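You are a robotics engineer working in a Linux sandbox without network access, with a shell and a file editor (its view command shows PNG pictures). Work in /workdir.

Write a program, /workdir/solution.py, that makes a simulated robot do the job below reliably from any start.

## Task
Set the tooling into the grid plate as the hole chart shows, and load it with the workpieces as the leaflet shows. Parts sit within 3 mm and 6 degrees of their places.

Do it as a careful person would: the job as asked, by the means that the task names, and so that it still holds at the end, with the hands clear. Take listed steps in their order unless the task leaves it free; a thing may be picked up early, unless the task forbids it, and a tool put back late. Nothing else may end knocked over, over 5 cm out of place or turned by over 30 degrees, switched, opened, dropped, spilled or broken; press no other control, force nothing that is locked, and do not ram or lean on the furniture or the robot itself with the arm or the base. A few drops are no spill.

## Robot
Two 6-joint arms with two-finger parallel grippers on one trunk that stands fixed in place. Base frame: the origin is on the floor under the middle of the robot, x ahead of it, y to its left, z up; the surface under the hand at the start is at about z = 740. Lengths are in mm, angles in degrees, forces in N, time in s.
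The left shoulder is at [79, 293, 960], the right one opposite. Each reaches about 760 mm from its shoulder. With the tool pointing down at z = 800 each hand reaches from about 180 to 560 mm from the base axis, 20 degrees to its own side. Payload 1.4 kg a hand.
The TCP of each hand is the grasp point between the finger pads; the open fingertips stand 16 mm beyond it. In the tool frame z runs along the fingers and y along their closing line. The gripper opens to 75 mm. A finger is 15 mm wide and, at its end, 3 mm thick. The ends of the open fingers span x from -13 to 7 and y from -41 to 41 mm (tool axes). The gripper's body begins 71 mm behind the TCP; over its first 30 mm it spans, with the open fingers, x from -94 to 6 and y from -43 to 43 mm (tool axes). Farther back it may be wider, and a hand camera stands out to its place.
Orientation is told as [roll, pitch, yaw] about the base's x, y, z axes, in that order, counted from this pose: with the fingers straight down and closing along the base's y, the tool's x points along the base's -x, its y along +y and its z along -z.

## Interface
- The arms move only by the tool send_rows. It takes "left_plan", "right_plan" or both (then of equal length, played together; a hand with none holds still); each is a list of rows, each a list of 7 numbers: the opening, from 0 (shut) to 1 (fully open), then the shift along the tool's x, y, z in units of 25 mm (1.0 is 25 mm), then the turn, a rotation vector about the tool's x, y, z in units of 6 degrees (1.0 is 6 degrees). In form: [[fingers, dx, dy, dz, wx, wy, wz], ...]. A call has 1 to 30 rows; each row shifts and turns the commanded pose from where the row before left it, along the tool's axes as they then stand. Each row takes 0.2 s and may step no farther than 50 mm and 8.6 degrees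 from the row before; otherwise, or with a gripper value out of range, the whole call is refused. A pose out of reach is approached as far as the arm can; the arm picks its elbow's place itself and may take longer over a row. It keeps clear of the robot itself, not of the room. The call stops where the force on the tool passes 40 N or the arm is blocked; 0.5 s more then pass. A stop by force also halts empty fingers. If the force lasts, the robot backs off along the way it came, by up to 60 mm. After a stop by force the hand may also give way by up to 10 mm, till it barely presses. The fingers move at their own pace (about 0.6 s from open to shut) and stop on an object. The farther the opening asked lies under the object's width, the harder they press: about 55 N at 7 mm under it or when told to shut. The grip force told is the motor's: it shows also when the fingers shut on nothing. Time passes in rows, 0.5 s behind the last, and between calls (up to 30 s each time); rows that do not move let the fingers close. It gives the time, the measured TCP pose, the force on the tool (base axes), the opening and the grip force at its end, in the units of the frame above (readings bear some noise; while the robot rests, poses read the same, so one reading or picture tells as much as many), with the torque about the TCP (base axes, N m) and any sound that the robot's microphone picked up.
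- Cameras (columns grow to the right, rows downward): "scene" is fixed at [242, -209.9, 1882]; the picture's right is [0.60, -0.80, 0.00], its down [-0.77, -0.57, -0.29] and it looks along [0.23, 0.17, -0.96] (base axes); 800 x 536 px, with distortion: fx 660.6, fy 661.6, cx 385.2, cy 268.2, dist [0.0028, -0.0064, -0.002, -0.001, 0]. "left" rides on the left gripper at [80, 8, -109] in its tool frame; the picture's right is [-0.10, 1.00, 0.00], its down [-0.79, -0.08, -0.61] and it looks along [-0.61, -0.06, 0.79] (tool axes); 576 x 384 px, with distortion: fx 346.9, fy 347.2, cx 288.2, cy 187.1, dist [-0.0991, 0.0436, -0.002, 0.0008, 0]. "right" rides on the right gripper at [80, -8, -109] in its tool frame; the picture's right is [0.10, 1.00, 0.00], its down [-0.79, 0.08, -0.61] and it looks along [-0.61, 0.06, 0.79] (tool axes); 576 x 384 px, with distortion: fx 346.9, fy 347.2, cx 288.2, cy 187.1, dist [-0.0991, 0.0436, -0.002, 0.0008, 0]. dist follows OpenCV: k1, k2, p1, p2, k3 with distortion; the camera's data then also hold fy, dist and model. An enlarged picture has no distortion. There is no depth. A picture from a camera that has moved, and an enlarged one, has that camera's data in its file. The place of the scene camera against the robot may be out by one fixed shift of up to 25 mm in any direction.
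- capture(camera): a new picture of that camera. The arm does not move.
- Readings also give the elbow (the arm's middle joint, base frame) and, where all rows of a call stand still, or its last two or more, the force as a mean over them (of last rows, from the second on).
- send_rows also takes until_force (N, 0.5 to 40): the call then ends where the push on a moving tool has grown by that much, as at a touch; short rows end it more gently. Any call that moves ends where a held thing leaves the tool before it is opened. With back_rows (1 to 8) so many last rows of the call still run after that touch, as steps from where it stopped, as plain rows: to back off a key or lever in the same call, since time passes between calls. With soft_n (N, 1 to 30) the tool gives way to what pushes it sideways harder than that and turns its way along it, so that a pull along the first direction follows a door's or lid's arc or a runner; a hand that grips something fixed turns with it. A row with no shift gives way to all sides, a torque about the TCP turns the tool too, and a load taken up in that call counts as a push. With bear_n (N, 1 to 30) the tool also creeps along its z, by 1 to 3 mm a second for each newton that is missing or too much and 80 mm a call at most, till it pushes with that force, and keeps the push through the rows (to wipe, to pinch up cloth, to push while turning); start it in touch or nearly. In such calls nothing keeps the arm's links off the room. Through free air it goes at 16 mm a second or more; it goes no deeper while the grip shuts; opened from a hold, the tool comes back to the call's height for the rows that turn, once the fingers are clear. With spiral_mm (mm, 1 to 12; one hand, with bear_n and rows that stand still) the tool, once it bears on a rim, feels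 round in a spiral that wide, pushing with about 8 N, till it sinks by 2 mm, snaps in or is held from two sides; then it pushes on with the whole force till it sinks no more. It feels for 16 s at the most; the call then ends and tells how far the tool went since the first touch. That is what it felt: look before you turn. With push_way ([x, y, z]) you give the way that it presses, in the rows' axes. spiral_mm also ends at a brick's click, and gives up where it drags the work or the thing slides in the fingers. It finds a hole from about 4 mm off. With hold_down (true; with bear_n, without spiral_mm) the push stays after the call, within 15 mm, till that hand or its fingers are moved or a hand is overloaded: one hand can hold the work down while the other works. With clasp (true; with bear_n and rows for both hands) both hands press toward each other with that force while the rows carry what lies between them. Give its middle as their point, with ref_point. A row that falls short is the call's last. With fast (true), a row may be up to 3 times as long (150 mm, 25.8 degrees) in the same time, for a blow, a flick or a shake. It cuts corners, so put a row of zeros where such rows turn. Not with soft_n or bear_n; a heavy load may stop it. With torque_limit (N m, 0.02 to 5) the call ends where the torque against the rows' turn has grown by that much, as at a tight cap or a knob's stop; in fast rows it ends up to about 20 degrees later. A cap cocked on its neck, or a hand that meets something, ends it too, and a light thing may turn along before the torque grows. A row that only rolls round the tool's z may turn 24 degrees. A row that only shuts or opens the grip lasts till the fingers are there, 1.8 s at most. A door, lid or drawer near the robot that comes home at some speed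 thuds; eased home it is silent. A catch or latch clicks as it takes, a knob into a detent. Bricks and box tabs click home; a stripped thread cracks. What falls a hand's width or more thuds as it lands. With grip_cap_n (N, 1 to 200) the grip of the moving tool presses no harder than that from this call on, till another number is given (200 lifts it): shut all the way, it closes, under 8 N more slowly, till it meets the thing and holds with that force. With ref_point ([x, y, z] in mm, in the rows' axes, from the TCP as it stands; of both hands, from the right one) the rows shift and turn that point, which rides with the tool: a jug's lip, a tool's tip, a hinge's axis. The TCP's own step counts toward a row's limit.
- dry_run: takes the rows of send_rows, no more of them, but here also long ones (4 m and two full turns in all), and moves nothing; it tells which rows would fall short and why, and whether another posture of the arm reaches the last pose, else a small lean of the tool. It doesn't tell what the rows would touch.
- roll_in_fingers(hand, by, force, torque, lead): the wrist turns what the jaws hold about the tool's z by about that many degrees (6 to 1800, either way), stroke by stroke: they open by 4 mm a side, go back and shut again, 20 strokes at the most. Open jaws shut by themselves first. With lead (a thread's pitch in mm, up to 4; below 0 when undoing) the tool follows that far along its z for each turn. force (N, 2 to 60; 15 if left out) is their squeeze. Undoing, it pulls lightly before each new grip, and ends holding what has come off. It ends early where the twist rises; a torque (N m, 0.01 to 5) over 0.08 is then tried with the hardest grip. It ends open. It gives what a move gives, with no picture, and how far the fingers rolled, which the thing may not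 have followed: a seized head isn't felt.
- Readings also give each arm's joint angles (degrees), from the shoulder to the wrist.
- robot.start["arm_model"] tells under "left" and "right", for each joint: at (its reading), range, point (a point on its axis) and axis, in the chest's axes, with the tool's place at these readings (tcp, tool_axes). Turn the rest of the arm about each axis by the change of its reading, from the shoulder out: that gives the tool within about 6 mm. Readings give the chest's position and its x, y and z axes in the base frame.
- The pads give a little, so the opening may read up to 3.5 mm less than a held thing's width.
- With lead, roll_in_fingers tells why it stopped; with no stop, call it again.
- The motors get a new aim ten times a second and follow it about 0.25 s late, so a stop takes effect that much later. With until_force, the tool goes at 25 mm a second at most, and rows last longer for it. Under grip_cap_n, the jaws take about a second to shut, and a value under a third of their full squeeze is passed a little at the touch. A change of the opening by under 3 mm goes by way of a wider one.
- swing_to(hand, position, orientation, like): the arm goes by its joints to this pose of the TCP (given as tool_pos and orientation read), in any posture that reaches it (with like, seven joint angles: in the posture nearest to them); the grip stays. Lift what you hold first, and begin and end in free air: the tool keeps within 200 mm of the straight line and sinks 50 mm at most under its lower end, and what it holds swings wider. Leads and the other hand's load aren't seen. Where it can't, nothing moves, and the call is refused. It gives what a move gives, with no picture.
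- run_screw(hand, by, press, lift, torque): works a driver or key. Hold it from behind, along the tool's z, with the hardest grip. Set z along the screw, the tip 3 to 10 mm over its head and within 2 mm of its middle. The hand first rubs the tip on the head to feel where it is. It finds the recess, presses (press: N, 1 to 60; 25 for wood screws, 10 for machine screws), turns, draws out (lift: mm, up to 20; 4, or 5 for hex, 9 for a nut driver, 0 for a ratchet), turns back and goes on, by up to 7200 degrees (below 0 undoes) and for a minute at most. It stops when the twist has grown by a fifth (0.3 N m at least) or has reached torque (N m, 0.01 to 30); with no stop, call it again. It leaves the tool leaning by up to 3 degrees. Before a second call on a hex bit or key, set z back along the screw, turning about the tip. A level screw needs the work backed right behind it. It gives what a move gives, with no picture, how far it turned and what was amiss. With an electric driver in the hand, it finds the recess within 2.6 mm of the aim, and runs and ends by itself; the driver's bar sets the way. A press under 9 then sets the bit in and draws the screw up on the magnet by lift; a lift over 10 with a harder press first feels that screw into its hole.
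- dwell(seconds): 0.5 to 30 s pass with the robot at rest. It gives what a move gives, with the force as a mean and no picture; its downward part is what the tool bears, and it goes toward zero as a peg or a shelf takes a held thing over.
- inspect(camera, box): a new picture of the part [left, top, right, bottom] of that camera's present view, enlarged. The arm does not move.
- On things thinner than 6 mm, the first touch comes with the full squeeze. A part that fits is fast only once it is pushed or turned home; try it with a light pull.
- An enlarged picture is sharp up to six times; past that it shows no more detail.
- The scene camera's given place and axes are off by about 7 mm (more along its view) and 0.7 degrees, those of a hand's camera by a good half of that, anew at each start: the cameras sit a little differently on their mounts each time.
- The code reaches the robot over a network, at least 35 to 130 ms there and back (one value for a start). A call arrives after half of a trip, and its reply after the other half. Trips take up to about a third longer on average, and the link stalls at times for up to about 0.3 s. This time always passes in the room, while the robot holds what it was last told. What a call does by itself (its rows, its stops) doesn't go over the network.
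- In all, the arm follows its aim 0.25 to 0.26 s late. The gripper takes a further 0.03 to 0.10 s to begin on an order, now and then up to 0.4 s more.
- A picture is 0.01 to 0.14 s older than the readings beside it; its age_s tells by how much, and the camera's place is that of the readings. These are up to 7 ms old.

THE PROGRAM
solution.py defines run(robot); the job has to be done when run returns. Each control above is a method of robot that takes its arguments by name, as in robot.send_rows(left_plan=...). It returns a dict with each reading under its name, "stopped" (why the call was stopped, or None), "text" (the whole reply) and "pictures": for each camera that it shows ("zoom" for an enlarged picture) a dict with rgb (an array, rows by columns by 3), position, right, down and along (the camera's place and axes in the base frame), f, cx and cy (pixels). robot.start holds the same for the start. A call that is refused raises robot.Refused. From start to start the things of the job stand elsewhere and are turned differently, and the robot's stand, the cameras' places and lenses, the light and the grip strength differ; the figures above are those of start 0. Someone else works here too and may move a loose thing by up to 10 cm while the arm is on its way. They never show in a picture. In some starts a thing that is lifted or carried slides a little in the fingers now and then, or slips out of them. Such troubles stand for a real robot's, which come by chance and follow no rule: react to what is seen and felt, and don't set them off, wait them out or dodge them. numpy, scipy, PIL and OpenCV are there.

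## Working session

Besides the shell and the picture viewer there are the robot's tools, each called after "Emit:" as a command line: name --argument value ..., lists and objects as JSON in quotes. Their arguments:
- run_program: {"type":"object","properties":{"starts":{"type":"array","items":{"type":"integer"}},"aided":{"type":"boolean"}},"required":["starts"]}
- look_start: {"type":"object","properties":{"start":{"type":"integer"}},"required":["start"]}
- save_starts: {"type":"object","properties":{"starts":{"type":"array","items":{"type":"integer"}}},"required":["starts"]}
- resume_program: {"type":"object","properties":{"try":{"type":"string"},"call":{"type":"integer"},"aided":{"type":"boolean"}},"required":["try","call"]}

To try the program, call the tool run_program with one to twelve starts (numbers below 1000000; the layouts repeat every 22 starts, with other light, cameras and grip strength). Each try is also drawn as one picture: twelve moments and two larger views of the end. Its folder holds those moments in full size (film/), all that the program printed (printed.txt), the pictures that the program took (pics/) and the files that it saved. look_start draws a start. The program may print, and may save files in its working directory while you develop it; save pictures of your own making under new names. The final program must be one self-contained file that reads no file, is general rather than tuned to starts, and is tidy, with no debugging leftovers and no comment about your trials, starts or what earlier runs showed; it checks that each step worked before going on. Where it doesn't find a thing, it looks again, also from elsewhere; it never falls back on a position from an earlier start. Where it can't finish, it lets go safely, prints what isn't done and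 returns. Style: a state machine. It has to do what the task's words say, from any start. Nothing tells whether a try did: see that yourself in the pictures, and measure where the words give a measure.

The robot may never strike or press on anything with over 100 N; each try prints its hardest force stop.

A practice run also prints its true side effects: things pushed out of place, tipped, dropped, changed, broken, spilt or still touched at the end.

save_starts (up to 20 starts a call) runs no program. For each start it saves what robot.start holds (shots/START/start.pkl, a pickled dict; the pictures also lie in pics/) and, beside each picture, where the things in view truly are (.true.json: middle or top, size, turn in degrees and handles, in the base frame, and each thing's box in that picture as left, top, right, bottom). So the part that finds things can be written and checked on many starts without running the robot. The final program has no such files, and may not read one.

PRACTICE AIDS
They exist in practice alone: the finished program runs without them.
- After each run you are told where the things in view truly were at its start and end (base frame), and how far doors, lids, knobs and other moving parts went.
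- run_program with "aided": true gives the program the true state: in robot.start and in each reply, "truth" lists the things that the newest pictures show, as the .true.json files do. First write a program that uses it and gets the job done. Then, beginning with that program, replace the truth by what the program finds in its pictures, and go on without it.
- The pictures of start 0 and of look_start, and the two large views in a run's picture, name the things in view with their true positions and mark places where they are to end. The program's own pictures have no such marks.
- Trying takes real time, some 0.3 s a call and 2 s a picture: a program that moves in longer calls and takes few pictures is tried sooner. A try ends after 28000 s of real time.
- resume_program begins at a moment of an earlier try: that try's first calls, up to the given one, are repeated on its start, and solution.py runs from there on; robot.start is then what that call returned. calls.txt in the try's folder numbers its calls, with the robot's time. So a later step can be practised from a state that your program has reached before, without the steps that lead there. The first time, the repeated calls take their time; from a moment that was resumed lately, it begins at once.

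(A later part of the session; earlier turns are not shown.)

```bash
cd /workdir && cat src/k_hand.py
```

```text
from j_job import *  # dev
# -------------------------------------------------------------------- handling

NO_PUSH, STRAIGHTEST = np.zeros(3), -56

# By a kind's last word: its weight (N), how deep it sinks into its seat, how far it
# leans to catch the seat's rim and how far from the seat it first touches down.
SEATING = {"block": (2.8, PIN, 12, 5), "stud": (0.5, PIN, 12, 5), "mandrel": (0.6, PIN, 12, 5),
           "nest": (1.2, PIN, 12, 5), "shaft": (3.0, 0, 0, 0), "nameplate": (0.4, 7, 0, 2),
           "ring": (1.0, 12, 0, 2), "knob": (0.5, 7, 12, 5)}


class Hand:
    """Fine moves of an arm with one part, corrected by the arm's own camera.

    The first joint turns smoothly, so it sets the sideways position.  The others stick
    and slip, so along the arm's plane a part is dragged until its seat catches it.
    """

    def __init__(self, cell, arm, part):
        self.cell, self.arm, self.part = cell, arm, part
        self.weight, self.depth, self.lean, self.run_up = SEATING[part.kind.name.split()[-1]]
        self.point, self.correction, self.push = 9 * EZ, pose(), NO_PUSH
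        self.hold, self.width = None, 0.0

    @property
    def tool(self):
        return self.correction @ self.arm.tool

    @property
    def gripping(self):
        return self.arm.grip == 0 and 2.5 < self.arm.opening < self.width + 4

    def angles(self, T):
        """The posture for a tool pose, or the nearest one in which the elbow is still steady."""
        q = self.arm.model.angles(inverse(self.correction) @ T)
        return q + np.maximum(STRAIGHTEST - q[..., 2:3], 0) * [0, -0.488, 1, -0.512, 0, 0]

    def miss(self, T):
        return apply(T, self.point) - apply(self.tool, self.point)

    def sideways(self, q):
        return unit(self.arm.model.base[:3, :3] @ rz(q[0] + self.arm.model.zeros[0])[:, 1] * [1, 1, 0])

    def travel(self, T, way):
        """Go to a posture some way above a tool pose."""
        self.correction = pose()
        q = self.angles(shifted(T, way * HOVER + np.outer([22, 12, 0], EZ)))
        fine = (joint_room(q) > 2) & (q[:, 2] > -50) | [False, False, True]
        self.cell.park(self.cell.rig.other(self.arm))
        if self.hold is None:
            self.cell.go(self.arm, q[fine][0])
        else:
            self.cell.go(self.arm, q[fine][0], self.part, (self.part.kind.shape, self.hold))
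        self.arm.anchor()

    def settle(self, T):
        """Shake the joints onto a pose, and learn the load from how far they stay under it."""
        arm, q, self.push = self.arm, self.angles(T), NO_PUSH
        shake = np.outer(np.linspace(1.6, 0.6, 8) * (-1) ** np.arange(8), arm.FRICTION)
        arm.play([*arm.steps([q], 12), *(q + shake), q])
        per_newton = strain(q, EZ)
        REC.say("  settle", self.miss(T), "load %.1f %+.1f" % (arm.load, (q - arm.q) @ per_newton / (per_newton @ per_newton)))  # dev
        arm.load += np.clip(0.7 * (q - arm.q) @ per_newton / (per_newton @ per_newton), -1, 1)

    def glide(self, T, rows, push=NO_PUSH, shake=0.0, in_plane=True):
        """Move the point straight to where T has it, against the joints' friction and with a push (N)."""
        arm, tip = self.arm, pose(p=self.point)
        twist, side = difference(T @ tip, self.tool @ tip), self.sideways(arm.q)
        if in_plane:
            twist = np.concatenate([twist[:3] - side * (side @ twist[:3]), side * (side @ twist[3:])])
        path = np.array([nudged(self.tool @ tip, twist * share) for share in np.linspace(0, 1, rows)])
        q = self.angles(path @ inverse(tip)) - arm.slack
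        q += np.clip((q[-1] - q[0]) / 0.25, -1, 1) * arm.drag
        q += strain(q, np.linspace(self.push, push, rows) @ arm.model.base[:3, :3], self.point)
        q += shake * np.outer((-1) ** np.arange(rows), arm.FRICTION)
        self.push = push
        arm.play([*arm.steps(q[:1]), *q[1:]])
        REC.say("  glide", np.array([np.cross(side, EZ), side, EZ]) @ -self.miss(T), difference(self.tool, T)[3:], arm.force)  # dev

    def relax(self):
        self.push, self.arm.load = NO_PUSH, 0.0
        self.arm.move(self.arm.q, speed=15.0)

    def sight(self, body, spread, points, margin):
        """Correct the tool's pose by a picture of a known body; tells whether that showed."""
        shape, T = body
        view = self.cell.rig.look(self.arm.side, points, margin)
        view.doubt = 0.02
        others = [other for other in self.cell.things(self.part) if other[0] is not shape]
        if self.hold is not None:
            others.append((self.part.kind.shape, self.arm.tool @ self.hold))
        fits = []
        for size in np.linspace(0, 3, 12):
            guess = nudged(inverse(self.correction) @ T, self.cell.random.normal(0, size, 6) * np.diag(spread) ** 0.5)
            fits.append(Fit(shape, guess, spread, [view], others, (4, 2, 1)))
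            if fits[-1].support > SURE:
                break
        fit = max(fits, key=lambda fit: fit.support)
        REC.say("  sight %.2f" % fit.support, difference(T, fit.T)[:3], len(fits), "q3 %.0f" % self.arm.q[2])  # dev
        REC.note(tag="sight", k=self.part.kind.name, T=fit.T) if shape is not PLATE else 0  # dev
        if fit.support > 0.42:
            self.correction = T @ inverse(fit.T)
        return fit.support > 0.42

    def swivel(self, distance, onward):
        """Shift the point sideways with the first joint; onward if it last turned the same way."""
        arm, q = self.arm, self.arm.commanded
        step = np.degrees(distance / norm(apply(arm.reading, self.point)[:2]))
        q[0] = q[0] + 0.8 * step if onward else arm.q[0] + np.sign(step) * arm.FRICTION[0] + step
        arm.play([(arm.commanded + q) / 2, q])

    def align(self, T, tolerance, *landmark):
        """Bring the point into the arm's plane through its place in T; tells whether the landmark showed."""
        last = 0.0
        for _ in range(6):
            seen = self.sight(*landmark)
            distance = self.miss(T) @ self.sideways(self.arm.q)
            REC.say("  align %.2f" % distance)  # dev
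            if abs(distance) < tolerance or not seen and self.hold is None:
                break
            self.swivel(distance, distance * last > 0)
            last = distance
        return seen

    def align_on_plate(self, T):
        self.align(T, 0.5, self.cell.fixtures["plate"], spread_of(1, 1, 1, 0.15, 0.15, 0.15),
                   [*apply(T, self.point)[:2], PLATE_TOP - PIN], 28 + self.part.kind.shape.radius / 2)

    def part_as_landmark(self):
        return self.part.body, spread_of(1.5, 1.5, 1, 0.1, 0.1, 0.1), apply(self.part.T, self.part.kind.shape.corners), 14

    def reach_for(self, T, opening):
        """Hover over a grasp; tells whether the part is still seen there."""
        hover = shifted(T, upward(T) * HOVER)
        self.arm.grip = opening
        self.travel(T, upward(T))
        self.settle(hover)
        return self.align(hover, 1.5, *self.part_as_landmark())

    def grip(self, T, grasp, width):
        """Sink onto a grasp, a low one till the fingertips touch, and shut; tells whether the part is held.

        A stretched arm is not where it is read, so it looks again after each move.
        """
        balls = hand_at(T, self.arm.opening, FINGERTIPS)
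        low = (balls[:, 2] - balls[:, 3] - self.cell.ground(balls[:, :3])).min() < 3
        stretched, self.width = self.angles(T)[2] < -42, width
        for rows in (18, 6, 8, 6, 8, 6) if stretched else (9, 4, 4, 4):
            self.glide(shifted(T, -(2.5 if low else 0.3) * EZ), rows, in_plane=False)
            if stretched:
                self.sight(*self.part_as_landmark())
            if norm(self.miss(T)) < 2.8 and self.miss(T)[2] > -1.5:
                break
        if stretched and self.miss(T) @ T[:3, 2] > 3 + self.part.failures / 2:
            return False
        hold = shifted(inverse(grasp), self.miss(T) @ T[:3, :3] * [1, 0, 1])
        self.relax()
        self.arm.set_grip(0)
        REC.say("  opening %.1f of %.0f" % (self.arm.opening, width))  # dev
        if self.gripping:
            self.hold, self.width = hold, self.arm.opening + 1
        return self.gripping

    def lift(self, height):
        self.push, self.arm.load = NO_PUSH, self.weight
        self.glide(shifted(self.tool, height * EZ), 10, shake=0.7)

    def look_at_hold(self):
        """Measure how the part lies in the fingers; tells by how much (mm) that has changed."""
        arm, shape, before = self.arm, self.part.kind.shape, self.hold
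        view = self.cell.rig.look(arm.side, apply(arm.tool @ before, shape.corners), 12)
        view.doubt, axes, options = 0.05, np.kron(np.eye(2), arm.tool[:3, :3]), []
        for cocking in (0.7, 5, 5):
            spread = axes @ spread_of(2, 1, 2, cocking, 4, cocking) @ axes.T
            for size, likely in zip(np.linspace(0, 1, 36), 18 * [before, self.part.kind.squeezed(before)]):
                guess = nudged(likely, self.cell.random.normal(0, size, 6) * [6, 0, 6, 2 * cocking, 20, cocking])
                fit = Fit(shape, arm.tool @ guess, spread, [view], reaches=(3.5 + cocking, 3, 1.5, 1))
                hold = inverse(arm.tool) @ fit.T
                change = norm(apply(hold, shape.corners) - apply(before, shape.corners)).max()
                options.append((fit.support - 0.007 * min(change, 18) - 0.008 * cocking, change, hold))
            worth, change, self.hold = max(options, key=lambda option: option[0])
            if worth > SURE + 0.04:
                break
        self.part.support = worth
        REC.say("  hold %.2f (first %.2f)" % (worth, options[0][0]), difference(self.hold, before), "opening %.1f" % arm.opening)  # dev
        REC.note(tag="held", k=self.part.kind.name, T=arm.tool @ self.hold)  # dev
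        return change

    def approaches(self, T):
        """The ways into the seat that leave room: (leading point, tool pose at the rim, run-up)."""
        kind, seated = self.part.kind, T @ self.hold
        side, bodies = self.sideways(self.angles(T)), self.cell.obstacles(self.part)
        bottom = apply(seated, kind.shape.corners)[:, 2].min()
        tips = apply(seated, kind.pins) if len(kind.pins) else np.array([[*seated[:2, 3], bottom]])
        options = []
        for share, way in itertools.product((1, 0.7, 0.4, 0), (1, -1)):
            R, run_up = turn(-side * way * share * self.lean), np.cross(side, EZ) * way * self.run_up
            lead = tips[np.argmin(tips @ R[2])]
            rim = pose(R, lead + self.depth * EZ) @ shifted(T, -lead)
            q = self.angles(shifted(rim, np.outer([1.3, -0.4], run_up)))
            room = np.minimum(clearance(self.arm, q, self.width, bodies, 3), joint_room(q)).min()
            stretch = max(-50 - q[:, 2].min(), 0)
            options.append((3 - room + stretch / 4 - 2 * share - 0.35 * way, way, apply(inverse(T), lead), rim, run_up))
        options.sort(key=lambda option: option[0])
        reverse = next(option for option in options if option[1] != options[0][1])
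        REC.say("  approach cost %.1f way %d, reverse %.1f" % (*options[0][:2], reverse[0]))  # dev
        return [option[2:] for option in (options[0], options[0], reverse) if option[0] < options[0][0] + 2.5]

    def insert(self, T, attempt):
        """Work the part into the seat where the tool has pose T; tells whether it went home."""
        approaches = self.approaches(T)
        self.point, rim, run_up = approaches[attempt % len(approaches)]
        aside = self.sideways(self.arm.q) * (0, 0, 0, 1.3, -1.3)[attempt % 5]
        start = shifted(rim, run_up + aside + 8 * EZ)
        self.settle(start)
        self.align_on_plate(start)
        self.glide(shifted(rim, run_up), 5, -1.5 * EZ)
        self.glide(shifted(rim, -0.6 * run_up), 10, -4 * EZ - 0.4 * run_up)
        self.glide(shifted(T, (self.depth - 3) * EZ), 10, -5 * EZ, 1.0)
        for force in (5, 8, 11):
            self.glide(T, 8, -force * EZ, 1.0)
            rise = (self.tool @ self.hold - T @ self.hold)[2, 3]
            if not 1.2 < rise < self.depth - 1.5:
                break
        home = rise < 3 and norm(self.miss(T)[:2]) < 7
        REC.say("  INSERT", self.part.kind.name, attempt, "rise %.1f" % rise, self.arm.q.round(), home)  # dev
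        if not home:
            self.relax()
            self.lift(self.depth + 16 - rise)
        return home

    def below(self):
        """The pose of the held part on the ground right under it."""
        T = self.tool @ self.hold
        return resting(self.part.kind.shape, T[:3, :3], [*T[:2, 3], self.cell.ground(T[:3, 3])])

    def set_down(self, T):
        """Lower the part until it touches the ground, about where the tool has pose T."""
        self.point = self.hold[:3, 3]
        self.settle(shifted(T, 15 * EZ))
        if self.cell.ground(apply(T, self.point)) > 0:
            self.align_on_plate(shifted(T, 15 * EZ))
        self.glide(T, 8)
        self.glide(self.tool, 4, -(0.7 + self.weight / 2) * EZ)

    def release(self, opening):
        self.relax()
        self.hold, self.point = None, 9 * EZ
        self.arm.set_grip(opening)
        self.glide(shifted(self.tool, upward(self.tool) * HOVER), 8, in_plane=False)
```

```bash
cd /workdir && cat src/l_run.py
```

```text
from k_hand import *  # dev
# ------------------------------------------------------------ the state machine

State = enum.Enum("State", "FIND_PLATE CALIBRATE SURVEY CHOOSE EXAMINE SEARCH PLAN PICK CARRY PUT "
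                           "VERIFY RECOVER FINAL_CHECK FINISH DONE")
PATIENCE = 20


class Job:
    """Each state is the method of its name, which returns the next state."""

    def __init__(self, robot):
        self.robot, self.cell, self.steps = robot, Cell(robot), leaflet()
        self.places = [place for step in self.steps for place in step]
        self.place = self.part = self.arm = self.hand = self.leg = self.target = None
        self.surveys = self.attempts = self.stops = self.checks = 0

    def run(self):
        state = State.FIND_PLATE
        while state is not State.DONE:
            REC.state(self, state)  # dev
            if REC.t > 2000: break  # dev
            try:
                state = getattr(self, state.name.lower())()
            except (Stopped, self.robot.Refused):
                REC.say("STOP", [f.name for f in traceback.extract_tb(sys.exc_info()[2])[1:]], sys.exc_info()[1], self.arm and self.arm.q.round())  # dev
                self.stops += 1
                state = State.RECOVER if self.stops < 60 else State.FINISH if self.stops < 64 else State.DONE
        undone = [place.name for place in self.places if place.part is None]
        print("Not done: " + ", ".join(undone) if undone else "All parts are in place.")

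    def loose(self, kind=None):
        placed = [place.part for place in self.places]
        return [part for part in self.cell.parts if kind in (part.kind, None) and part not in placed]

    def missing(self):
        """The kinds of the parts whose whereabouts aren't known."""
        wanted = collections.Counter(place.kind for place in self.places)
        return list((wanted - collections.Counter(part.kind for part in self.cell.parts)).elements())

    def open_steps(self):
        """The steps that are left, each with the places that can still be filled."""
        steps, given_up = [], []
        for step in self.steps:
            empty = [place for place in step if place.part is None]
            given_up += [place for place in empty
                         if place.tries >= PATIENCE or any(base.bears(place) for base in given_up)]
            steps.append([place for place in empty if place not in given_up])
        return [step for step in steps if step]

    def coming_before(self, place):
        """The bodies that have to be set in before a place has its turn."""
        earlier = itertools.takewhile(lambda step: place not in step, self.open_steps())
        return [(other.kind.shape, other.T) for step in earlier for other in step]

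    def failed(self, state):
        self.part.failures += 1
        return state

    def measure(self, part, views):
        """Fit a part's pose anew to some views."""
        cell, shape, fits = self.cell, part.kind.shape, []
        for size in np.arange(0, 5, 0.08):
            guess = (nudged(part.T, cell.random.normal(0, size, 6) * [4, 4, 1.5, 5, 5, 8]) if size < 2.5
                     else cell.scattered(part.kind, part.T[:3, 3]))
            fits += [cell.fit(shape, guess @ pose(rx(flip)), views, (min(5 + size, 7), 2.5, 1.2, 1.2), part)
                     for flip in (0, 180)]
            if size > 0.5 and max(fit.support for fit in fits) > SURE + 0.05:
                break
        fit = max(fits, key=lambda fit: fit.support + (0.02 * fit.T[2, 2] + sum(5 * knurl_lead(view, fit.T) for view in views)
                                                       if shape in KNOBS.values() else 0))
        REC.say("  measure", part.kind.name, "%.2f/%.2f" % tuple(max(f.support for f in fits[k::2]) for k in (0, 1)), fit.T[:3, 3], fit.T[:3, 3] - part.T[:3, 3], "tilt %.0f" % angle_between(fit.T[:3, 2], EZ), len(views))  # dev
        REC.note(tag="measured", k=part.kind.name, T=fit.T, views=len(views))  # dev
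        part.support = fit.support
        if fit.support > 0.3:
            bottom = apply(fit.T, shape.corners)[:, 2].min()
            part.T = shifted(fit.T, -bottom * (bottom < 3) * EZ)

    def look_for_missing(self, points):
        """Search above some points of the table; doubtful finds get a close look."""
        cell = self.cell
        finder = Finder(cell, cell.survey(points[cell.random.permutation(len(points))[:700]]))
        if not cell.tints:
            finder.find_fixtures()
        for part in finder.find(self.missing(), points):
            REC.say("  found", part.kind.name, part.T[:3, 3].round(), "%.2f" % part.support)  # dev
            if part.kind in self.missing():
                if part.support < SURE:
                    self.measure(part, cell.close_views(cell.nearest_arm(part.T[:3, 3]), part))
                if part.support > SURE - 0.02 * self.surveys:
                    cell.parts.append(part)

    def find_plate(self):
        for arm in self.cell.arms:
            arm.move(arm.parked)
        return State.CALIBRATE if self.cell.find_plate() else State.FINISH

    def calibrate(self):
        return State.SURVEY if all(map(self.cell.calibrate, self.cell.arms)) else State.FINISH

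    def survey(self):
        self.look_for_missing(self.cell.table_points(4))
        self.surveys += 1
        return State.SURVEY if self.missing() and self.surveys < 2 else State.CHOOSE

    def choose(self):
        """Take the next place of the leaflet and a part for it.

        Parts that would get hemmed in, or that hinder the grasp on another, are fetched first.
        """
        steps, early = self.open_steps(), []
        if not steps:
            return State.FINAL_CHECK if self.checks < 3 else State.FINISH
        for step in steps:
            for place, part in ((place, part) for place in step for part in self.loose(place.kind)):
                if part.urgent is None:
                    coming = self.coming_before(place) + [(other.kind.shape, other.T) for other in step]
                    part.urgent = hemmed_in(self.cell, part, coming)
                if part.urgent and step is not steps[0] and place.tries < 5:
                    early.append((place, part))
        if early:
            self.place, self.part = max(early, key=lambda pair: pair[1].urgent)
            self.arm = self.cell.nearest_arm(self.part.T[:3, 3])
            return State.EXAMINE
        self.place, options = min(steps[0], key=lambda place: place.tries // 6), []
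        for part in self.loose(self.place.kind):
            cost, legs = next(plans(self.cell, part, self.place.T, []))
            in_the_way = norm((part.T - self.place.T)[:2, 3]) < part.kind.shape.radius
            options.append((min(cost, 20) + 4 * part.failures - 30 * part.urgent - 100 * in_the_way, part,
                            legs[0][0] if legs else self.cell.nearest_arm(part.T[:3, 3])))
        if not options:
            self.place.tries += 5
            return State.SURVEY
        _, self.part, self.arm = min(options, key=lambda option: option[0])
        return State.EXAMINE

    def examine(self):
        self.place.tries += 1
        if self.place.tries >= PATIENCE:
            return State.CHOOSE
        self.measure(self.part, self.cell.close_views(self.arm, self.part))
        if self.part.support < SURE - 0.03 - 0.012 * min(self.place.tries, 8):
            return self.failed(State.SEARCH)
        if self.coming_before(self.place):
            return State.PLAN if self.part.urgent else State.CHOOSE
        if self.place.holds(self.part.T):
            self.place.fill(self.part)
            return State.CHOOSE
        return State.PLAN

    def search(self):
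        """Look for a part around the spot where it was last known to be."""
        self.cell.parts.remove(self.part)
        points = self.cell.table_points(4)
        self.look_for_missing(points[norm(points[:, :2] - self.part.T[:2, 3]) < 115 + self.part.kind.shape.radius])
        return State.CHOOSE

    def plan(self):
        for other in hindrances(self.cell, self.part, self.loose()):
            if other.urgent != 2 and self.place.tries < 10:
                other.urgent = 2
                return State.CHOOSE
        ways, known = plans(self.cell, self.part, self.place.T, self.coming_before(self.place)), []
        for bearable, way in zip((8, 20, 20, np.inf), ways):
            known.append(way)
            cost, legs = min(known, key=lambda way: way[0])
            if cost < bearable:
                self.leg, self.arm = legs[0], legs[0][0]
                REC.say("  plan %.1f" % cost, [(a.side, s1.T[:3, 3].round() if s1 else "anyhow 0 0 0", a.model.angles(s0.choice(a, g)[0]).round(), s1 and a.model.angles(s1.choice(a, g)[0]).round()) for a, g, s0, s1 in legs], np.array([w[0] for w in known]))  # dev
                return State.PICK
        self.place.tries += 5
        return self.failed(State.CHOOSE)

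    def pick(self):
        arm, grasp, start, _ = self.leg
        tool, opening = start.choice(arm, grasp)
        self.hand, self.attempts = Hand(self.cell, arm, self.part), 0
        self.part.tried.append(tool)
        if not self.hand.reach_for(tool, opening) and self.part.failures % 2 == 0:
            return self.failed(State.EXAMINE)
        if not self.hand.grip(tool, start.kind.grasps[grasp], start.kind.widths[grasp]):
            self.hand.release(opening)
            return self.failed(State.EXAMINE)
        self.hand.lift(HOVER)
        return State.CARRY

    def carry(self):
        """Take the part to where the plan has it go or, if the hold doesn't allow that, to the mat."""
        hand = self.hand
        if not hand.gripping:
            return State.RECOVER
        hand.look_at_hold()
        trusted = self.attempts < 6 and self.part.support > 0.44 - 0.02 * self.place.tries
        wanted = self.leg[3] if trusted else None
        self.target = destination(self.cell, self.arm, self.part, self.part.kind.held_as(hand.hold, hand.width), wanted)
        REC.say("  target", self.target.T[:3, 3].round(), self.target.seat, "%.1f" % self.target.costs.min())  # dev
        hand.travel(self.target.choice(self.arm, 0)[0], EZ)
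        return State.PUT

    def put(self):
        hand, (tool, opening) = self.hand, self.target.choice(self.arm, 0)
        if not hand.gripping:
            return State.RECOVER
        self.attempts += 1
        if hand.look_at_hold() > 4 and self.attempts < 9:
            return State.CARRY
        goal = self.part.kind.nearest_twin(self.target.T, tool @ hand.hold)
        if not (self.target.seat and hand.depth):
            hand.set_down(goal @ inverse(hand.hold))
        elif not hand.insert(goal @ inverse(hand.hold), self.attempts - 1):
            return State.PUT if self.attempts < 6 else self.failed(State.CARRY)
        self.part.T, self.part.urgent, self.part.tried = goal, None, []
        hand.release(opening)
        return State.VERIFY if self.place.holds(self.part.T) else State.EXAMINE

    def verify(self):
        """Check from where the hand let go that the part sits in its place."""
        view = self.cell.rig.look(self.arm.side, apply(self.part.T, self.part.kind.shape.corners), 20)
        if not self.place.shown_by(self.cell, self.part, [self.cell.register(view)]):
            return State.EXAMINE
        self.place.fill(self.part)
        return State.CHOOSE

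    def recover(self):
        """Get clear after a move was stopped or a part was lost."""
        hand = self.hand
        for arm in self.cell.arms:
            arm.anchor()
        if hand is None:
            return State.CHOOSE if self.surveys else State.CALIBRATE if self.cell.fixtures else State.FIND_PLATE
        if hand.hold is None:
            if hand.tool[2, 3] < 70:
                hand.release(max(hand.arm.grip, hand.width + GAPE))
            return self.failed(State.CHOOSE)
        self.attempts += 2
        if hand.gripping and self.attempts < 13:
            hand.lift(np.clip(90 - hand.tool[2, 3], 2, HOVER))
            return State.CARRY
        self.part.T = hand.below()
        if hand.gripping:
            hand.glide(self.part.T @ inverse(hand.hold), 20)
        hand.release(hand.width + GAPE)
        return self.failed(State.SEARCH)

    def final_check(self):
        """Look at the plate again; a part that bears another is shown by that one."""
        cell, arm = self.cell, self.cell.nearest_arm(PLATE.middle)
        quarters = [slab(80, 110, 25, 50, at=at) for at in itertools.product((-40, 45), (-60, 60))]
        views = [cell.register(cell.rig.look(arm.side, quarter, 12))
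                 for _ in cell.vantages(arm, HOLES + 30 * EZ, (300, 380), 3) for quarter in quarters]
        filled = [place for place in self.places if place.part]
        doubtful = [place for place in filled
                    if not any(map(place.bears, filled)) and not place.shown_by(cell, place.part, views)]
        for place in doubtful:
            place.part = None
        self.checks += 1
        return State.CHOOSE if doubtful else State.FINISH

    def finish(self):
        hand = self.hand
        if hand and hand.hold is not None:
            hand.glide(hand.below() @ inverse(hand.hold), 20)
            hand.release(hand.width + GAPE)
        for arm in self.cell.arms:
            self.cell.park(arm)
        return State.DONE


def run(robot):
    robot = Rec(robot)  # dev
    Job(robot).run()
```

```bash
cd /workdir && cat src/j_job.py src/g_plan.py
```

```text
from i_find import *  # dev
# ---------------------------------------------------------------------- the job


class Place:
    """Where a part belongs: at a height over the plate, midway between holes of the chart, and on what."""

    def __init__(self, name, holes, height=-PIN, base=None, R=UPRIGHT, aside=0):
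        self.name, self.kind, self.base, self.part, self.tries = f"{name} at {holes}", KINDS[name], base, None, 0
        middle = np.mean([HOLES[9 * (int(row) - 1) + "ABCDEFGHJ".index(column)] for column, row in holes.split("-")], 0)
        self.T = resting(self.kind.shape, R, middle + [0, aside, height])

    def bears(self, other):
        return other.base == self.kind.name and norm((other.T - self.T)[:2, 3]) < 2 * PITCH

    def holds(self, T):
        error = difference(self.kind.nearest_twin(T, self.T), self.T)
        return norm(error[:3]) < 2.8 and norm(error[3:]) < 5.5

    def shown_by(self, cell, part, views):
        fit = Fit(self.kind.shape, self.T, spread_of(1.5, 1.5, 1.5, 2, 2, 2), views, cell.things(part))
        REC.say("  shown", self.name, "%.2f" % fit.support, difference(fit.T, self.T))  # dev
        REC.note(tag="shown", k=part.kind.name, T=fit.T, views=len(views))  # dev
        return fit.support > SURE - 0.05 and self.holds(fit.T)

    def fill(self, part):
        self.part, part.T = part, self.T


def leaflet():
    """The steps in their order; the places of one step may be filled in any order."""
    return [[Place("vee block", holes) for holes in ("A5-A7", "D5-D7")],
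            [Place("stud", hole) for hole in ("A3", "D3", "A2", "D2")],
            [Place("mandrel", hole) for hole in ("J6", "F5")],
            [Place("knob nest", "F2-J2")],
            [Place("shaft", "A6-D6", 11.3, "vee block", rx(90))],
            [Place("nameplate", "A2-D3", 16, "stud")],
            [Place("black ring", "J6", 12, "mandrel"), Place("brass ring", "F5", 12, "mandrel")],
            [Place(f"{colour} knob", "F2-J2", 7, "knob nest", aside=y) for colour, y in zip(KNOBS, (35, 0, -35))]]


def free_spots(cell, part):
    """Spots on the mat, far apart and with room around them, where a part may be set down."""
    points = cell.table_points(20)
    edges = np.vstack([apply(T, shape.edges[:, :3]) for shape, T in cell.things(part)])
    room = cKDTree(edges[:, :2]).query(points[:, :2])[0] * (cell.ground(points) == 0)
    reach = np.array([norm(points[:, :2] - arm.model.base[:2, 3]) for arm in cell.arms])
    ahead = apply(inverse(cell.trunk), points)[:, 0]
    inland = np.minimum(points - cell.mat.min(0), cell.mat.max(0) - points)[:, :2].min(1)
    worth = np.minimum(room - part.kind.shape.radius, 45) - reach.max(0) / 25
    usable = (room > part.kind.shape.radius + 12) & (ahead > 250) & (inland > 70) & (reach.min(0) < 600)
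    spots = []
    for point in points[usable][np.argsort(-worth[usable])]:
        if all(norm(point - spot) > 90 for spot in spots):
            spots.append(point)
    return spots[:14]


def stations_on_mat(cell, part, kind, arms, rests, leeway=0.0):
    for spot, rest in itertools.product(free_spots(cell, part), rests):
        upright = rest is UPRIGHT
        span = 1 if upright and kind.round else 180 if upright or kind.name == "shaft" else 360
        cost = 4 + 3 * (upright and len(kind.pins) > 0) + 6 * (kind.name == "mandrel")
        for R in rz(np.arange(0, span, 22.5)) @ rest:
            yield Station(kind, resting(kind.shape, R, spot), arms, cost, leeway=leeway)


def stations_in_plate(cell, part, coming):
    kind = part.kind
    others = [other.body for other in cell.parts if other is not part] + coming
    if len(kind.pins) == 1:
        for hole in HOLES[(HOLES[:, 0] % 75 == 0) & (HOLES[:, 1] % 50 == 0)]:
            if gaps_to(others, np.append(hole + 10 * EZ, 0)[None], 30)[0] > kind.shape.half[0] + 10:
                yield Station(kind, resting(kind.shape, UPRIGHT, hole - PIN * EZ), cell.arms, 4, seat=True)


def source(cell, part, leeway=1.0, kind=None):
    """The station for picking a part up, rather in other ways than those that were tried in vain."""
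    station = Station(kind or part.kind, part.T, cell.arms, leeway=leeway)
    for tool in part.tried:
        station.shun(tool)
    station.check(cell.obstacles(part))
    return station


def makeshift_source(cell, part):
    """The station for pinching a part anyhow; random pinches are bred from the best ones."""
    random, tools = cell.random, []
    for arm in cell.arms:
        pitch, lean, roll = random.uniform([-70, -50, -114], [20, 50, 114], (60000, 3)).T
        R = rz(heading(part.T[:3, 3] - arm.model.base[:3, 3])) @ ry(pitch) @ rx(lean) @ rz(roll) @ DOWN
        trials = pose(R, apply(part.T, random.choice(part.kind.shape.skin[:, :3], (len(R), 2)).mean(1))) @ pose(p=-9 * EZ)
        clear = apply(trials, HAND_BALLS[-1, :3])[:, 2] > HAND_BALLS[-1, 3]
        tools += list(trials[clear & (joint_room(arm.model.angles(trials)) > 2)])
    tools = random.permutation(np.reshape(tools, (-1, 4, 4)))[:20000]
    for leeway in (12, 8, 5, 3):
        station = source(cell, part, leeway, part.kind.pinched_by(inverse(part.T) @ tools))
        best = station.tools[np.argsort(station.options.min(0))[:60]]
        tools = (best[:, None] @ pose(turn(random.normal(0, 3.5, (120, 3))), random.normal(0, 2, (120, 3)))).reshape(-1, 4, 4)
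    return station


def away_from(start, surcharge):
    """Cost and legs for just picking a part up; it then goes wherever its hold allows."""
    cost = start.costs.min(initial=np.inf)
    holds = np.argwhere(np.isfinite(start.costs) & (start.costs == cost))
    return cost + surcharge, [(start.arms[arm], grasp, start, None) for arm, grasp in holds[:1]]


def hemmed_in(cell, part, coming):
    """Whether the coming bodies would make a part much harder to pick up than it is now."""
    station = source(cell, part)
    cost = station.costs.min()
    station.check(coming)
    if np.isfinite(cost):
        return station.costs.min() > max(cost + 2, 8)
    return part.T[0, 3] > 0 and abs(part.T[1, 3]) < 2 * PLATE.half[1]


def hindrances(cell, part, others):
    """Those of some other parts without which a part would be much easier to pick up."""
    cost = source(cell, part).costs.min()
    for other in others:
        if cost > 10 and 0 < norm((other.T - part.T)[:2, 3]) < 250 and source(cell, other).costs.min() < 10:
            station = Station(part.kind, part.T, cell.arms, leeway=1.0)
            station.check([(shape, T) for shape, T in cell.obstacles(part) if T is not other.T])
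            if station.costs.min() < min(cost - 4 - 2 * len(part.tried), 14):
                yield other


def plans(cell, part, goal, coming):
    """Ever more elaborate ways (cost, legs) toward a goal; if bodies are coming first, they include a stop."""
    kind, bodies, start = part.kind, cell.obstacles(part) + coming, source(cell, part)
    seat, stops = Station(kind, goal, cell.arms, seat=True), []
    yield cheapest_legs([start, seat], bodies, not coming)
    if np.isfinite(start.costs).any():
        stops = [*stations_on_mat(cell, part, kind, cell.arms, kind.rests), *stations_in_plate(cell, part, coming)]
    cost, legs = cheapest_legs([start, *stops, seat], bodies, not coming)
    yield cost, legs
    onward = max(cost - start.costs.min() + 1, 12) if np.isfinite(cost) else 12
    yield away_from(source(cell, part, 3.5), onward)
    yield away_from(makeshift_source(cell, part), onward + 2)


def destination(cell, arm, part, held, wanted):
    """The station for a part that is held in a given way: the wanted one, or else one on the mat."""
    as_it_is = (arm.tool @ inverse(held.grasps[0]))[:3, :3]
    for stations in ([Station(held, wanted.T, [arm], seat=wanted.seat, leeway=2)] if wanted else [],
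                     stations_on_mat(cell, part, held, [arm], held.rests, 2),
                     stations_on_mat(cell, part, held, [arm], [as_it_is], 8)):
        for station in sorted(stations, key=lambda station: station.cost + station.costs.min()):
            station.check(cell.obstacles(part))
            if np.isfinite(station.costs.min()):
                return station
    raise Stopped("there is nowhere to put the part")
from f_space import *  # dev
# ------------------------------------------------------------ grasps and plans

# Where on the pads (tool frame) a part may be pinched, and in what steps (degrees) the hand is turned about that.
PINCHES = {(-1, 0, 9): 6, (-2.5, 0, 12.5): 6, (3, 0, 12.5): 3}
EDGE_PINCHES = PINCHES | {(1, 0, 14.7): 6, (5.6, 0, 14.8): 6, (-3.3, 0, 14.8): 6}
ROUND = rz(np.arange(0, 360, 15))
HALF_TURNS = rz(np.array([0, 180]))
UPRIGHT, LYING = np.eye(3), ry(90)
HOVER, GAPE = 32.0, 11.0
# How far ahead of the arms' axes a hand camera has to stay to pass the robot's platform.
CAMERA_LIMIT = 145


def both_ways_up(symmetries):
    return np.concatenate([symmetries, rx(180) @ symmetries])


def bite(points):
    """How far inside the outline of the pads some points of the tool frame lie."""
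    x, z = points[..., 0], points[..., 2]
    return np.minimum.reduce([16 - z, 6.8 - x, 0.74 * (x + 5) + 0.67 * (16 - z)])


def centred_pinches(grasps, surface):
    """Of some grasps on a surface those that hold, moved midway between their contacts, with widths and costs."""
    local = apply(inverse(grasps), surface).astype(np.float32)
    depth, outmost, contacts, taper = bite(local), [], [], 0
    for side in (1, -1):
        wide, exact, narrow = (np.where(depth > margin, side * local[..., 1], -99) for margin in (-2, 0, 5))
        touch = np.exp((exact - exact.max(1, keepdims=True)) / 0.5)[..., None]
        contacts.append((touch * local).sum(1) / touch.sum(1))
        outmost.append(wide.max(1))
        taper = taper + wide.max(1) - narrow.max(1)
    span, widths = contacts[0] - contacts[1], outmost[0] + outmost[1]
    lever = norm(np.cross(inverse(grasps)[:, :3, 3] - contacts[0], unit(span)))
    costs = (angle_between(span, EY) / 12) ** 2 + (taper / 1.1) ** 2 + lever / 12 + 30 / np.maximum(widths, 1)
    holding = (costs < 30) & (widths < FULL_OPENING - 7)
    centred = grasps @ pose(p=np.outer(outmost[0] - outmost[1], EY) / 2)
    return centred[holding], widths[holding], costs[holding]


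class Kind:
    """A kind of part: its shape, its symmetries, how it can rest and how it can be held.

    Holds are (place, closing axis, width, cost); they and the ends of the pins are given
    in the coordinates that the shape was given in.  A part is set down in one of its rests
    and may also be found in one of its leans.
    """

    def __init__(self, name, shape, symmetries, holds, rests, leans, pins=(), pinches=PINCHES):
        self.name, self.shape, self.symmetries, self.round = name, shape, symmetries, len(symmetries) > 4
        self.rests, self.leans, self.pins = rests, [*rests, *leans], np.reshape(pins, (-1, 3)) - shape.middle
        grasps = []
        for (place, axis, width, cost), pinch in itertools.product(holds, pinches):
            tools = (pose(turn_onto(EY, axis) @ ry(np.arange(0, 360, pinches[pinch])), place - shape.middle)
                     @ pose(p=-np.array(pinch)))
            balls = hand_at(tools, width + 10)
            free = (shape.distances(balls[..., :3]).min(-1) > balls[..., 3]).all(-1)
            grasps += [(tool, width, cost + (7 - bite(np.array(pinch))) ** 2 / 13) for tool in tools[free]]
        self.grasps, self.widths, self.costs = map(np.array, zip(*grasps))

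    def held_as(self, in_hand, width):
        """This kind with no other grasp than the given one."""
        kind = copy.copy(self)
        kind.grasps, kind.widths, kind.costs = inverse(in_hand)[None], np.array([width]), np.zeros(1)
        return kind

    def pinched_by(self, grasps):
        """This kind with those of some arbitrary grasps that hold it by friction."""
        surface = np.vstack([self.shape.edges[:, :3], self.shape.skin[:, :3]])
        surface = np.random.default_rng(0).permutation(surface)[:900]
        kind = copy.copy(self)
        kind.symmetries, kind.round = np.eye(3)[None], False
        kind.grasps, kind.widths, kind.costs = map(np.concatenate, zip(
            *(centred_pinches(some, surface) for some in np.array_split(grasps, 20))))
        return kind

    def squared(self, T):
        """The same pose with a round part spun about its axis until its y is level."""
        axis = T[:3, 2]
        if not self.round or abs(axis[2]) > 0.995:
            return T
        y = unit(np.cross(EZ, axis))
        return pose(np.column_stack([np.cross(y, axis), y, axis]), T[:3, 3])

    def squeezed(self, hold):
        """A hold after the pads have turned the part square to them."""
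        closing = hold[1, :3]
        normal = max(closing * ([[1, 1, 0], [0, 0, 1]] if self.round else np.eye(3)), key=norm)
        return hold @ pose(turn_onto(unit(normal), closing))

    def nearest_twin(self, T, like):
        """Of the poses that look the same as T, the one turned least from like."""
        twins = T[:3, :3] @ self.symmetries
        R = twins[np.argmax(np.sum(twins * like[:3, :3], (1, 2)))]
        return pose(turn_onto(like[:3, 2], R[:, 2]) @ like[:3, :3] if self.round else R, T[:3, 3])


KINDS = {kind.name: kind for kind in [
    Kind("vee block", VEE, HALF_TURNS,
         [((0, 0, 20.5), EY, 20, 0), ((0, 0, 25), EX, 66, 1.5), ((0, 0, 31), EX, 66, 2)]
         + [((side * x, 0, z), EY, 20, cost) for side in (-1, 1) for x, z, cost in ((20, 25, 0.4), (26, 30, 2))],
         [UPRIGHT, rx(90)], rx([45, 180]), [(-25, 0, 0), (25, 0, 0)]),
    Kind("stud", STUD, ROUND,
         [((0, 0, z), EY, 13, cost) for z, cost in ((18.5, 0), (22, 0.2), (13, 2))]
         + [((0, -slant / 25, 20.5), rx(slant) @ EY, 18, 1) for slant in (-28, -18, 18, 28)] + [((0, 0, 16.5), EZ, 33, 3)],
         [UPRIGHT, LYING], ry([45]), [(0, 0, 0)]),
    Kind("mandrel", MANDREL, ROUND,
         [((0, 0, 17), EY, 30, 0), ((0, 0, 29.5), EY, 20, 0.5)]
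         + [((0, -slant / 10, 22), rx(slant) @ EY, 32, abs(slant) / 16) for slant in (-32, -25, 25, 32)],
         [UPRIGHT, ry(40), ry(115)], ry([80, 180]), [(0, 0, 0)]),
    Kind("knob nest", NEST, HALF_TURNS, [((0, y, 19), EX, 38, abs(y) / 40) for y in (0, -22, 22, -44, 44)],
         [UPRIGHT, LYING, ry(32)], ry([180]), [(0, -37.5, 0), (0, 37.5, 0)]),
    Kind("shaft", SHAFT, both_ways_up(ROUND),
         [((0, 0, 0), EY, 24, 0), ((0, 0, 15), EY, 24, 0.5), ((0, 0, 34), EY, 16, 2), ((0, 0, 50), EY, 16, 3)],
         [LYING], ry([80])),
    Kind("nameplate", NAMEPLATE, both_ways_up(HALF_TURNS),
         [((0, y, 1.5), ry(slant) @ EX, 40, y / 30 + abs(slant) / 5) for y in (0, 14, 36)
          for slant in (0, -6, 6, -12, 12)], [UPRIGHT], [rx(12), ry(25)], pinches=EDGE_PINCHES),
    *[Kind(f"{colour} ring", shape, both_ways_up(ROUND), [((0, 0, 7), EY, 36, 0), ((0, 0, 11), EY, 36, 0.2)],
           [UPRIGHT], ry([30, 60, 90])) for colour, shape in RINGS.items()],
    *[Kind(f"{colour} knob", shape, ROUND,
           [((0, 0, 10), EY, 24, 0), ((0, 0, 15.5), EY, 24, 0.2), ((0, 0, 10), EZ, 20, 0.5)],
           [UPRIGHT, LYING], ry([40, 140, 180])) for colour, shape in KNOBS.items()]]}


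def upward(tool):
    """The steepest way up that keeps to the plane of the fingers."""
    closing = tool[..., :3, 1]
    return unit(EZ - closing * closing[..., 2:])


class Station:
    """A pose of a part, with the cost for each arm of holding it there in each grasp.

    The costs are first reckoned from reach alone; check adds the surroundings, which the
    hand may brush by leeway.  A seat is a station that guides its part.
    """

    def __init__(self, kind, T, arms, cost=0.0, seat=False, leeway=0.0):
        self.kind, self.T, self.arms, self.cost = kind, kind.squared(T), arms, cost
        self.seat, self.leeway, self.checked = seat, leeway, False
        twins = self.T @ pose(kind.symmetries)
        vertical = np.einsum("si,gij->sgj", twins[:, 2, :3], kind.grasps[:, :3, :3])
        twin, grasp = np.nonzero((vertical[..., 2] < -0.35) & (abs(vertical[..., 1]) < 0.88))
        tools = twins[twin] @ kind.grasps[grasp]
        keep = apply(tools, HAND_BALLS[-1, :3])[:, 2] > HAND_BALLS[-1, 3]
        tools, grasp = tools[keep], grasp[keep]
        options = np.array([self.reach_cost(arm, tools) + kind.costs[grasp] for arm in arms])
        keep = np.isfinite(options).any(0)
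        self.tools, self.grasp, self.options = tools[keep], grasp[keep], options[:, keep]
        self.openings = np.minimum(kind.widths[self.grasp] + GAPE, FULL_OPENING)
        self.sum_up()

    def reach_cost(self, arm, tools):
        q, above = (arm.model.angles(shifted(tools, lift * EZ)) for lift in (0, HOVER))
        room = np.minimum(joint_room(q), joint_room(above) + 2)
        room[apply(forward(above), HAND_BALLS[-1, :3])[:, 0] < CAMERA_LIMIT] = 0
        overstretch = np.maximum(0.8 * abs(arm.model.zeros[3]) - 46 - q[:, 2], 0)
        cost = (np.maximum(-15 - q[:, 2], 0) / 20) ** 2 + overstretch
        cost += np.maximum(8 - room, 0) / 8 + norm(q[:, 4:] / [90, 200]) ** 2
        return np.where(room > 2, cost + 8 * tools[:, 2, 1] ** 2 + 1 + tools[:, 2, 2], np.inf)

    def sum_up(self):
        self.costs = np.full((len(self.arms), len(self.kind.grasps)), np.inf)
        for costs, options in zip(self.costs, self.options):
            np.minimum.at(costs, self.grasp, options)

    def check(self, bodies):
        for arm, options in zip(self.arms, self.options):
            possible = np.flatnonzero(np.isfinite(options))
            for chosen in np.split(possible, range(0, len(possible), 2000))[1:]:
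                tools, opening = shifted(self.tools[chosen], 2 * self.seat * EZ), self.openings[chosen, None, None]
                shut = hand_at(tools, self.kind.widths[self.grasp[chosen], None, None], FINGERTIPS)
                way_in = hand_at(shifted(tools, np.multiply.outer([0, 8, 18], upward(tools))), opening, FINGERTIPS)
                around = gaps_to([(self.kind.shape, self.T)], way_in, 6, table=False).min((0, 2))
                room = np.minimum.reduce([clearance(arm, arm.model.angles(tools), opening, bodies, 4), around - 1.5,
                                          gaps_to(bodies, np.array([shut, *way_in[1:]]), 4).min((0, 2))])
                free = (room > -self.leeway) & (around > min(2, 6 - self.leeway))
                options[chosen] += np.where(free, (4 - room) ** 2 / 8, np.inf)
        self.checked = True
        self.sum_up()

    def shun(self, tool):
        """Make the tool poses dearer that are turned like the given one."""
        self.options += 2 * np.exp((np.sum(self.tools[:, :3, :3] * tool[:3, :3], (1, 2)) - 3) / 0.2)

    def choice(self, arm, grasp):
        """The best tool pose for a grasp, and how far the fingers open around it."""
        best = np.argmin(np.where(self.grasp == grasp, self.options[self.arms.index(arm)], np.inf))
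        return self.tools[best], self.openings[best]


def cheapest_legs(stations, bodies, direct, most=4):
    """The cheapest way to carry a part from the first station to the last, and its cost.

    Each leg is (arm, grasp, from station, to station); a single leg needs direct.
    """
    while True:
        costs = np.array([station.costs.ravel() for station in stations])
        stay = np.array([station.cost for station in stations])
        reached, ways = np.where(np.arange(len(stations)) == 0, 0, np.inf), [[]] * len(stations)
        for leg in range(most):
            picking = reached[:, None] + costs
            total = picking.min(0) + costs + stay[:, None]
            reached[0] = total[[0] if direct or leg else [0, -1]] = np.inf
            holds = total.argmin(1)
            better = total.min(1) < reached
            ways = [ways[source] + [(hold, source, k)] if better[k] else ways[k]
                    for k, (hold, source) in enumerate(zip(holds, picking.argmin(0)[holds]))]
            reached = np.minimum(reached, total.min(1))
        unchecked = {k for _, *ends in ways[-1] for k in ends if not stations[k].checked}
        for k in unchecked:
            stations[k].check(bodies)
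        if not unchecked:
            count = len(stations[0].kind.grasps)
            return reached[-1], [(stations[0].arms[hold // count], hold % count, stations[a], stations[b])
                                 for hold, a, b in ways[-1]]
```

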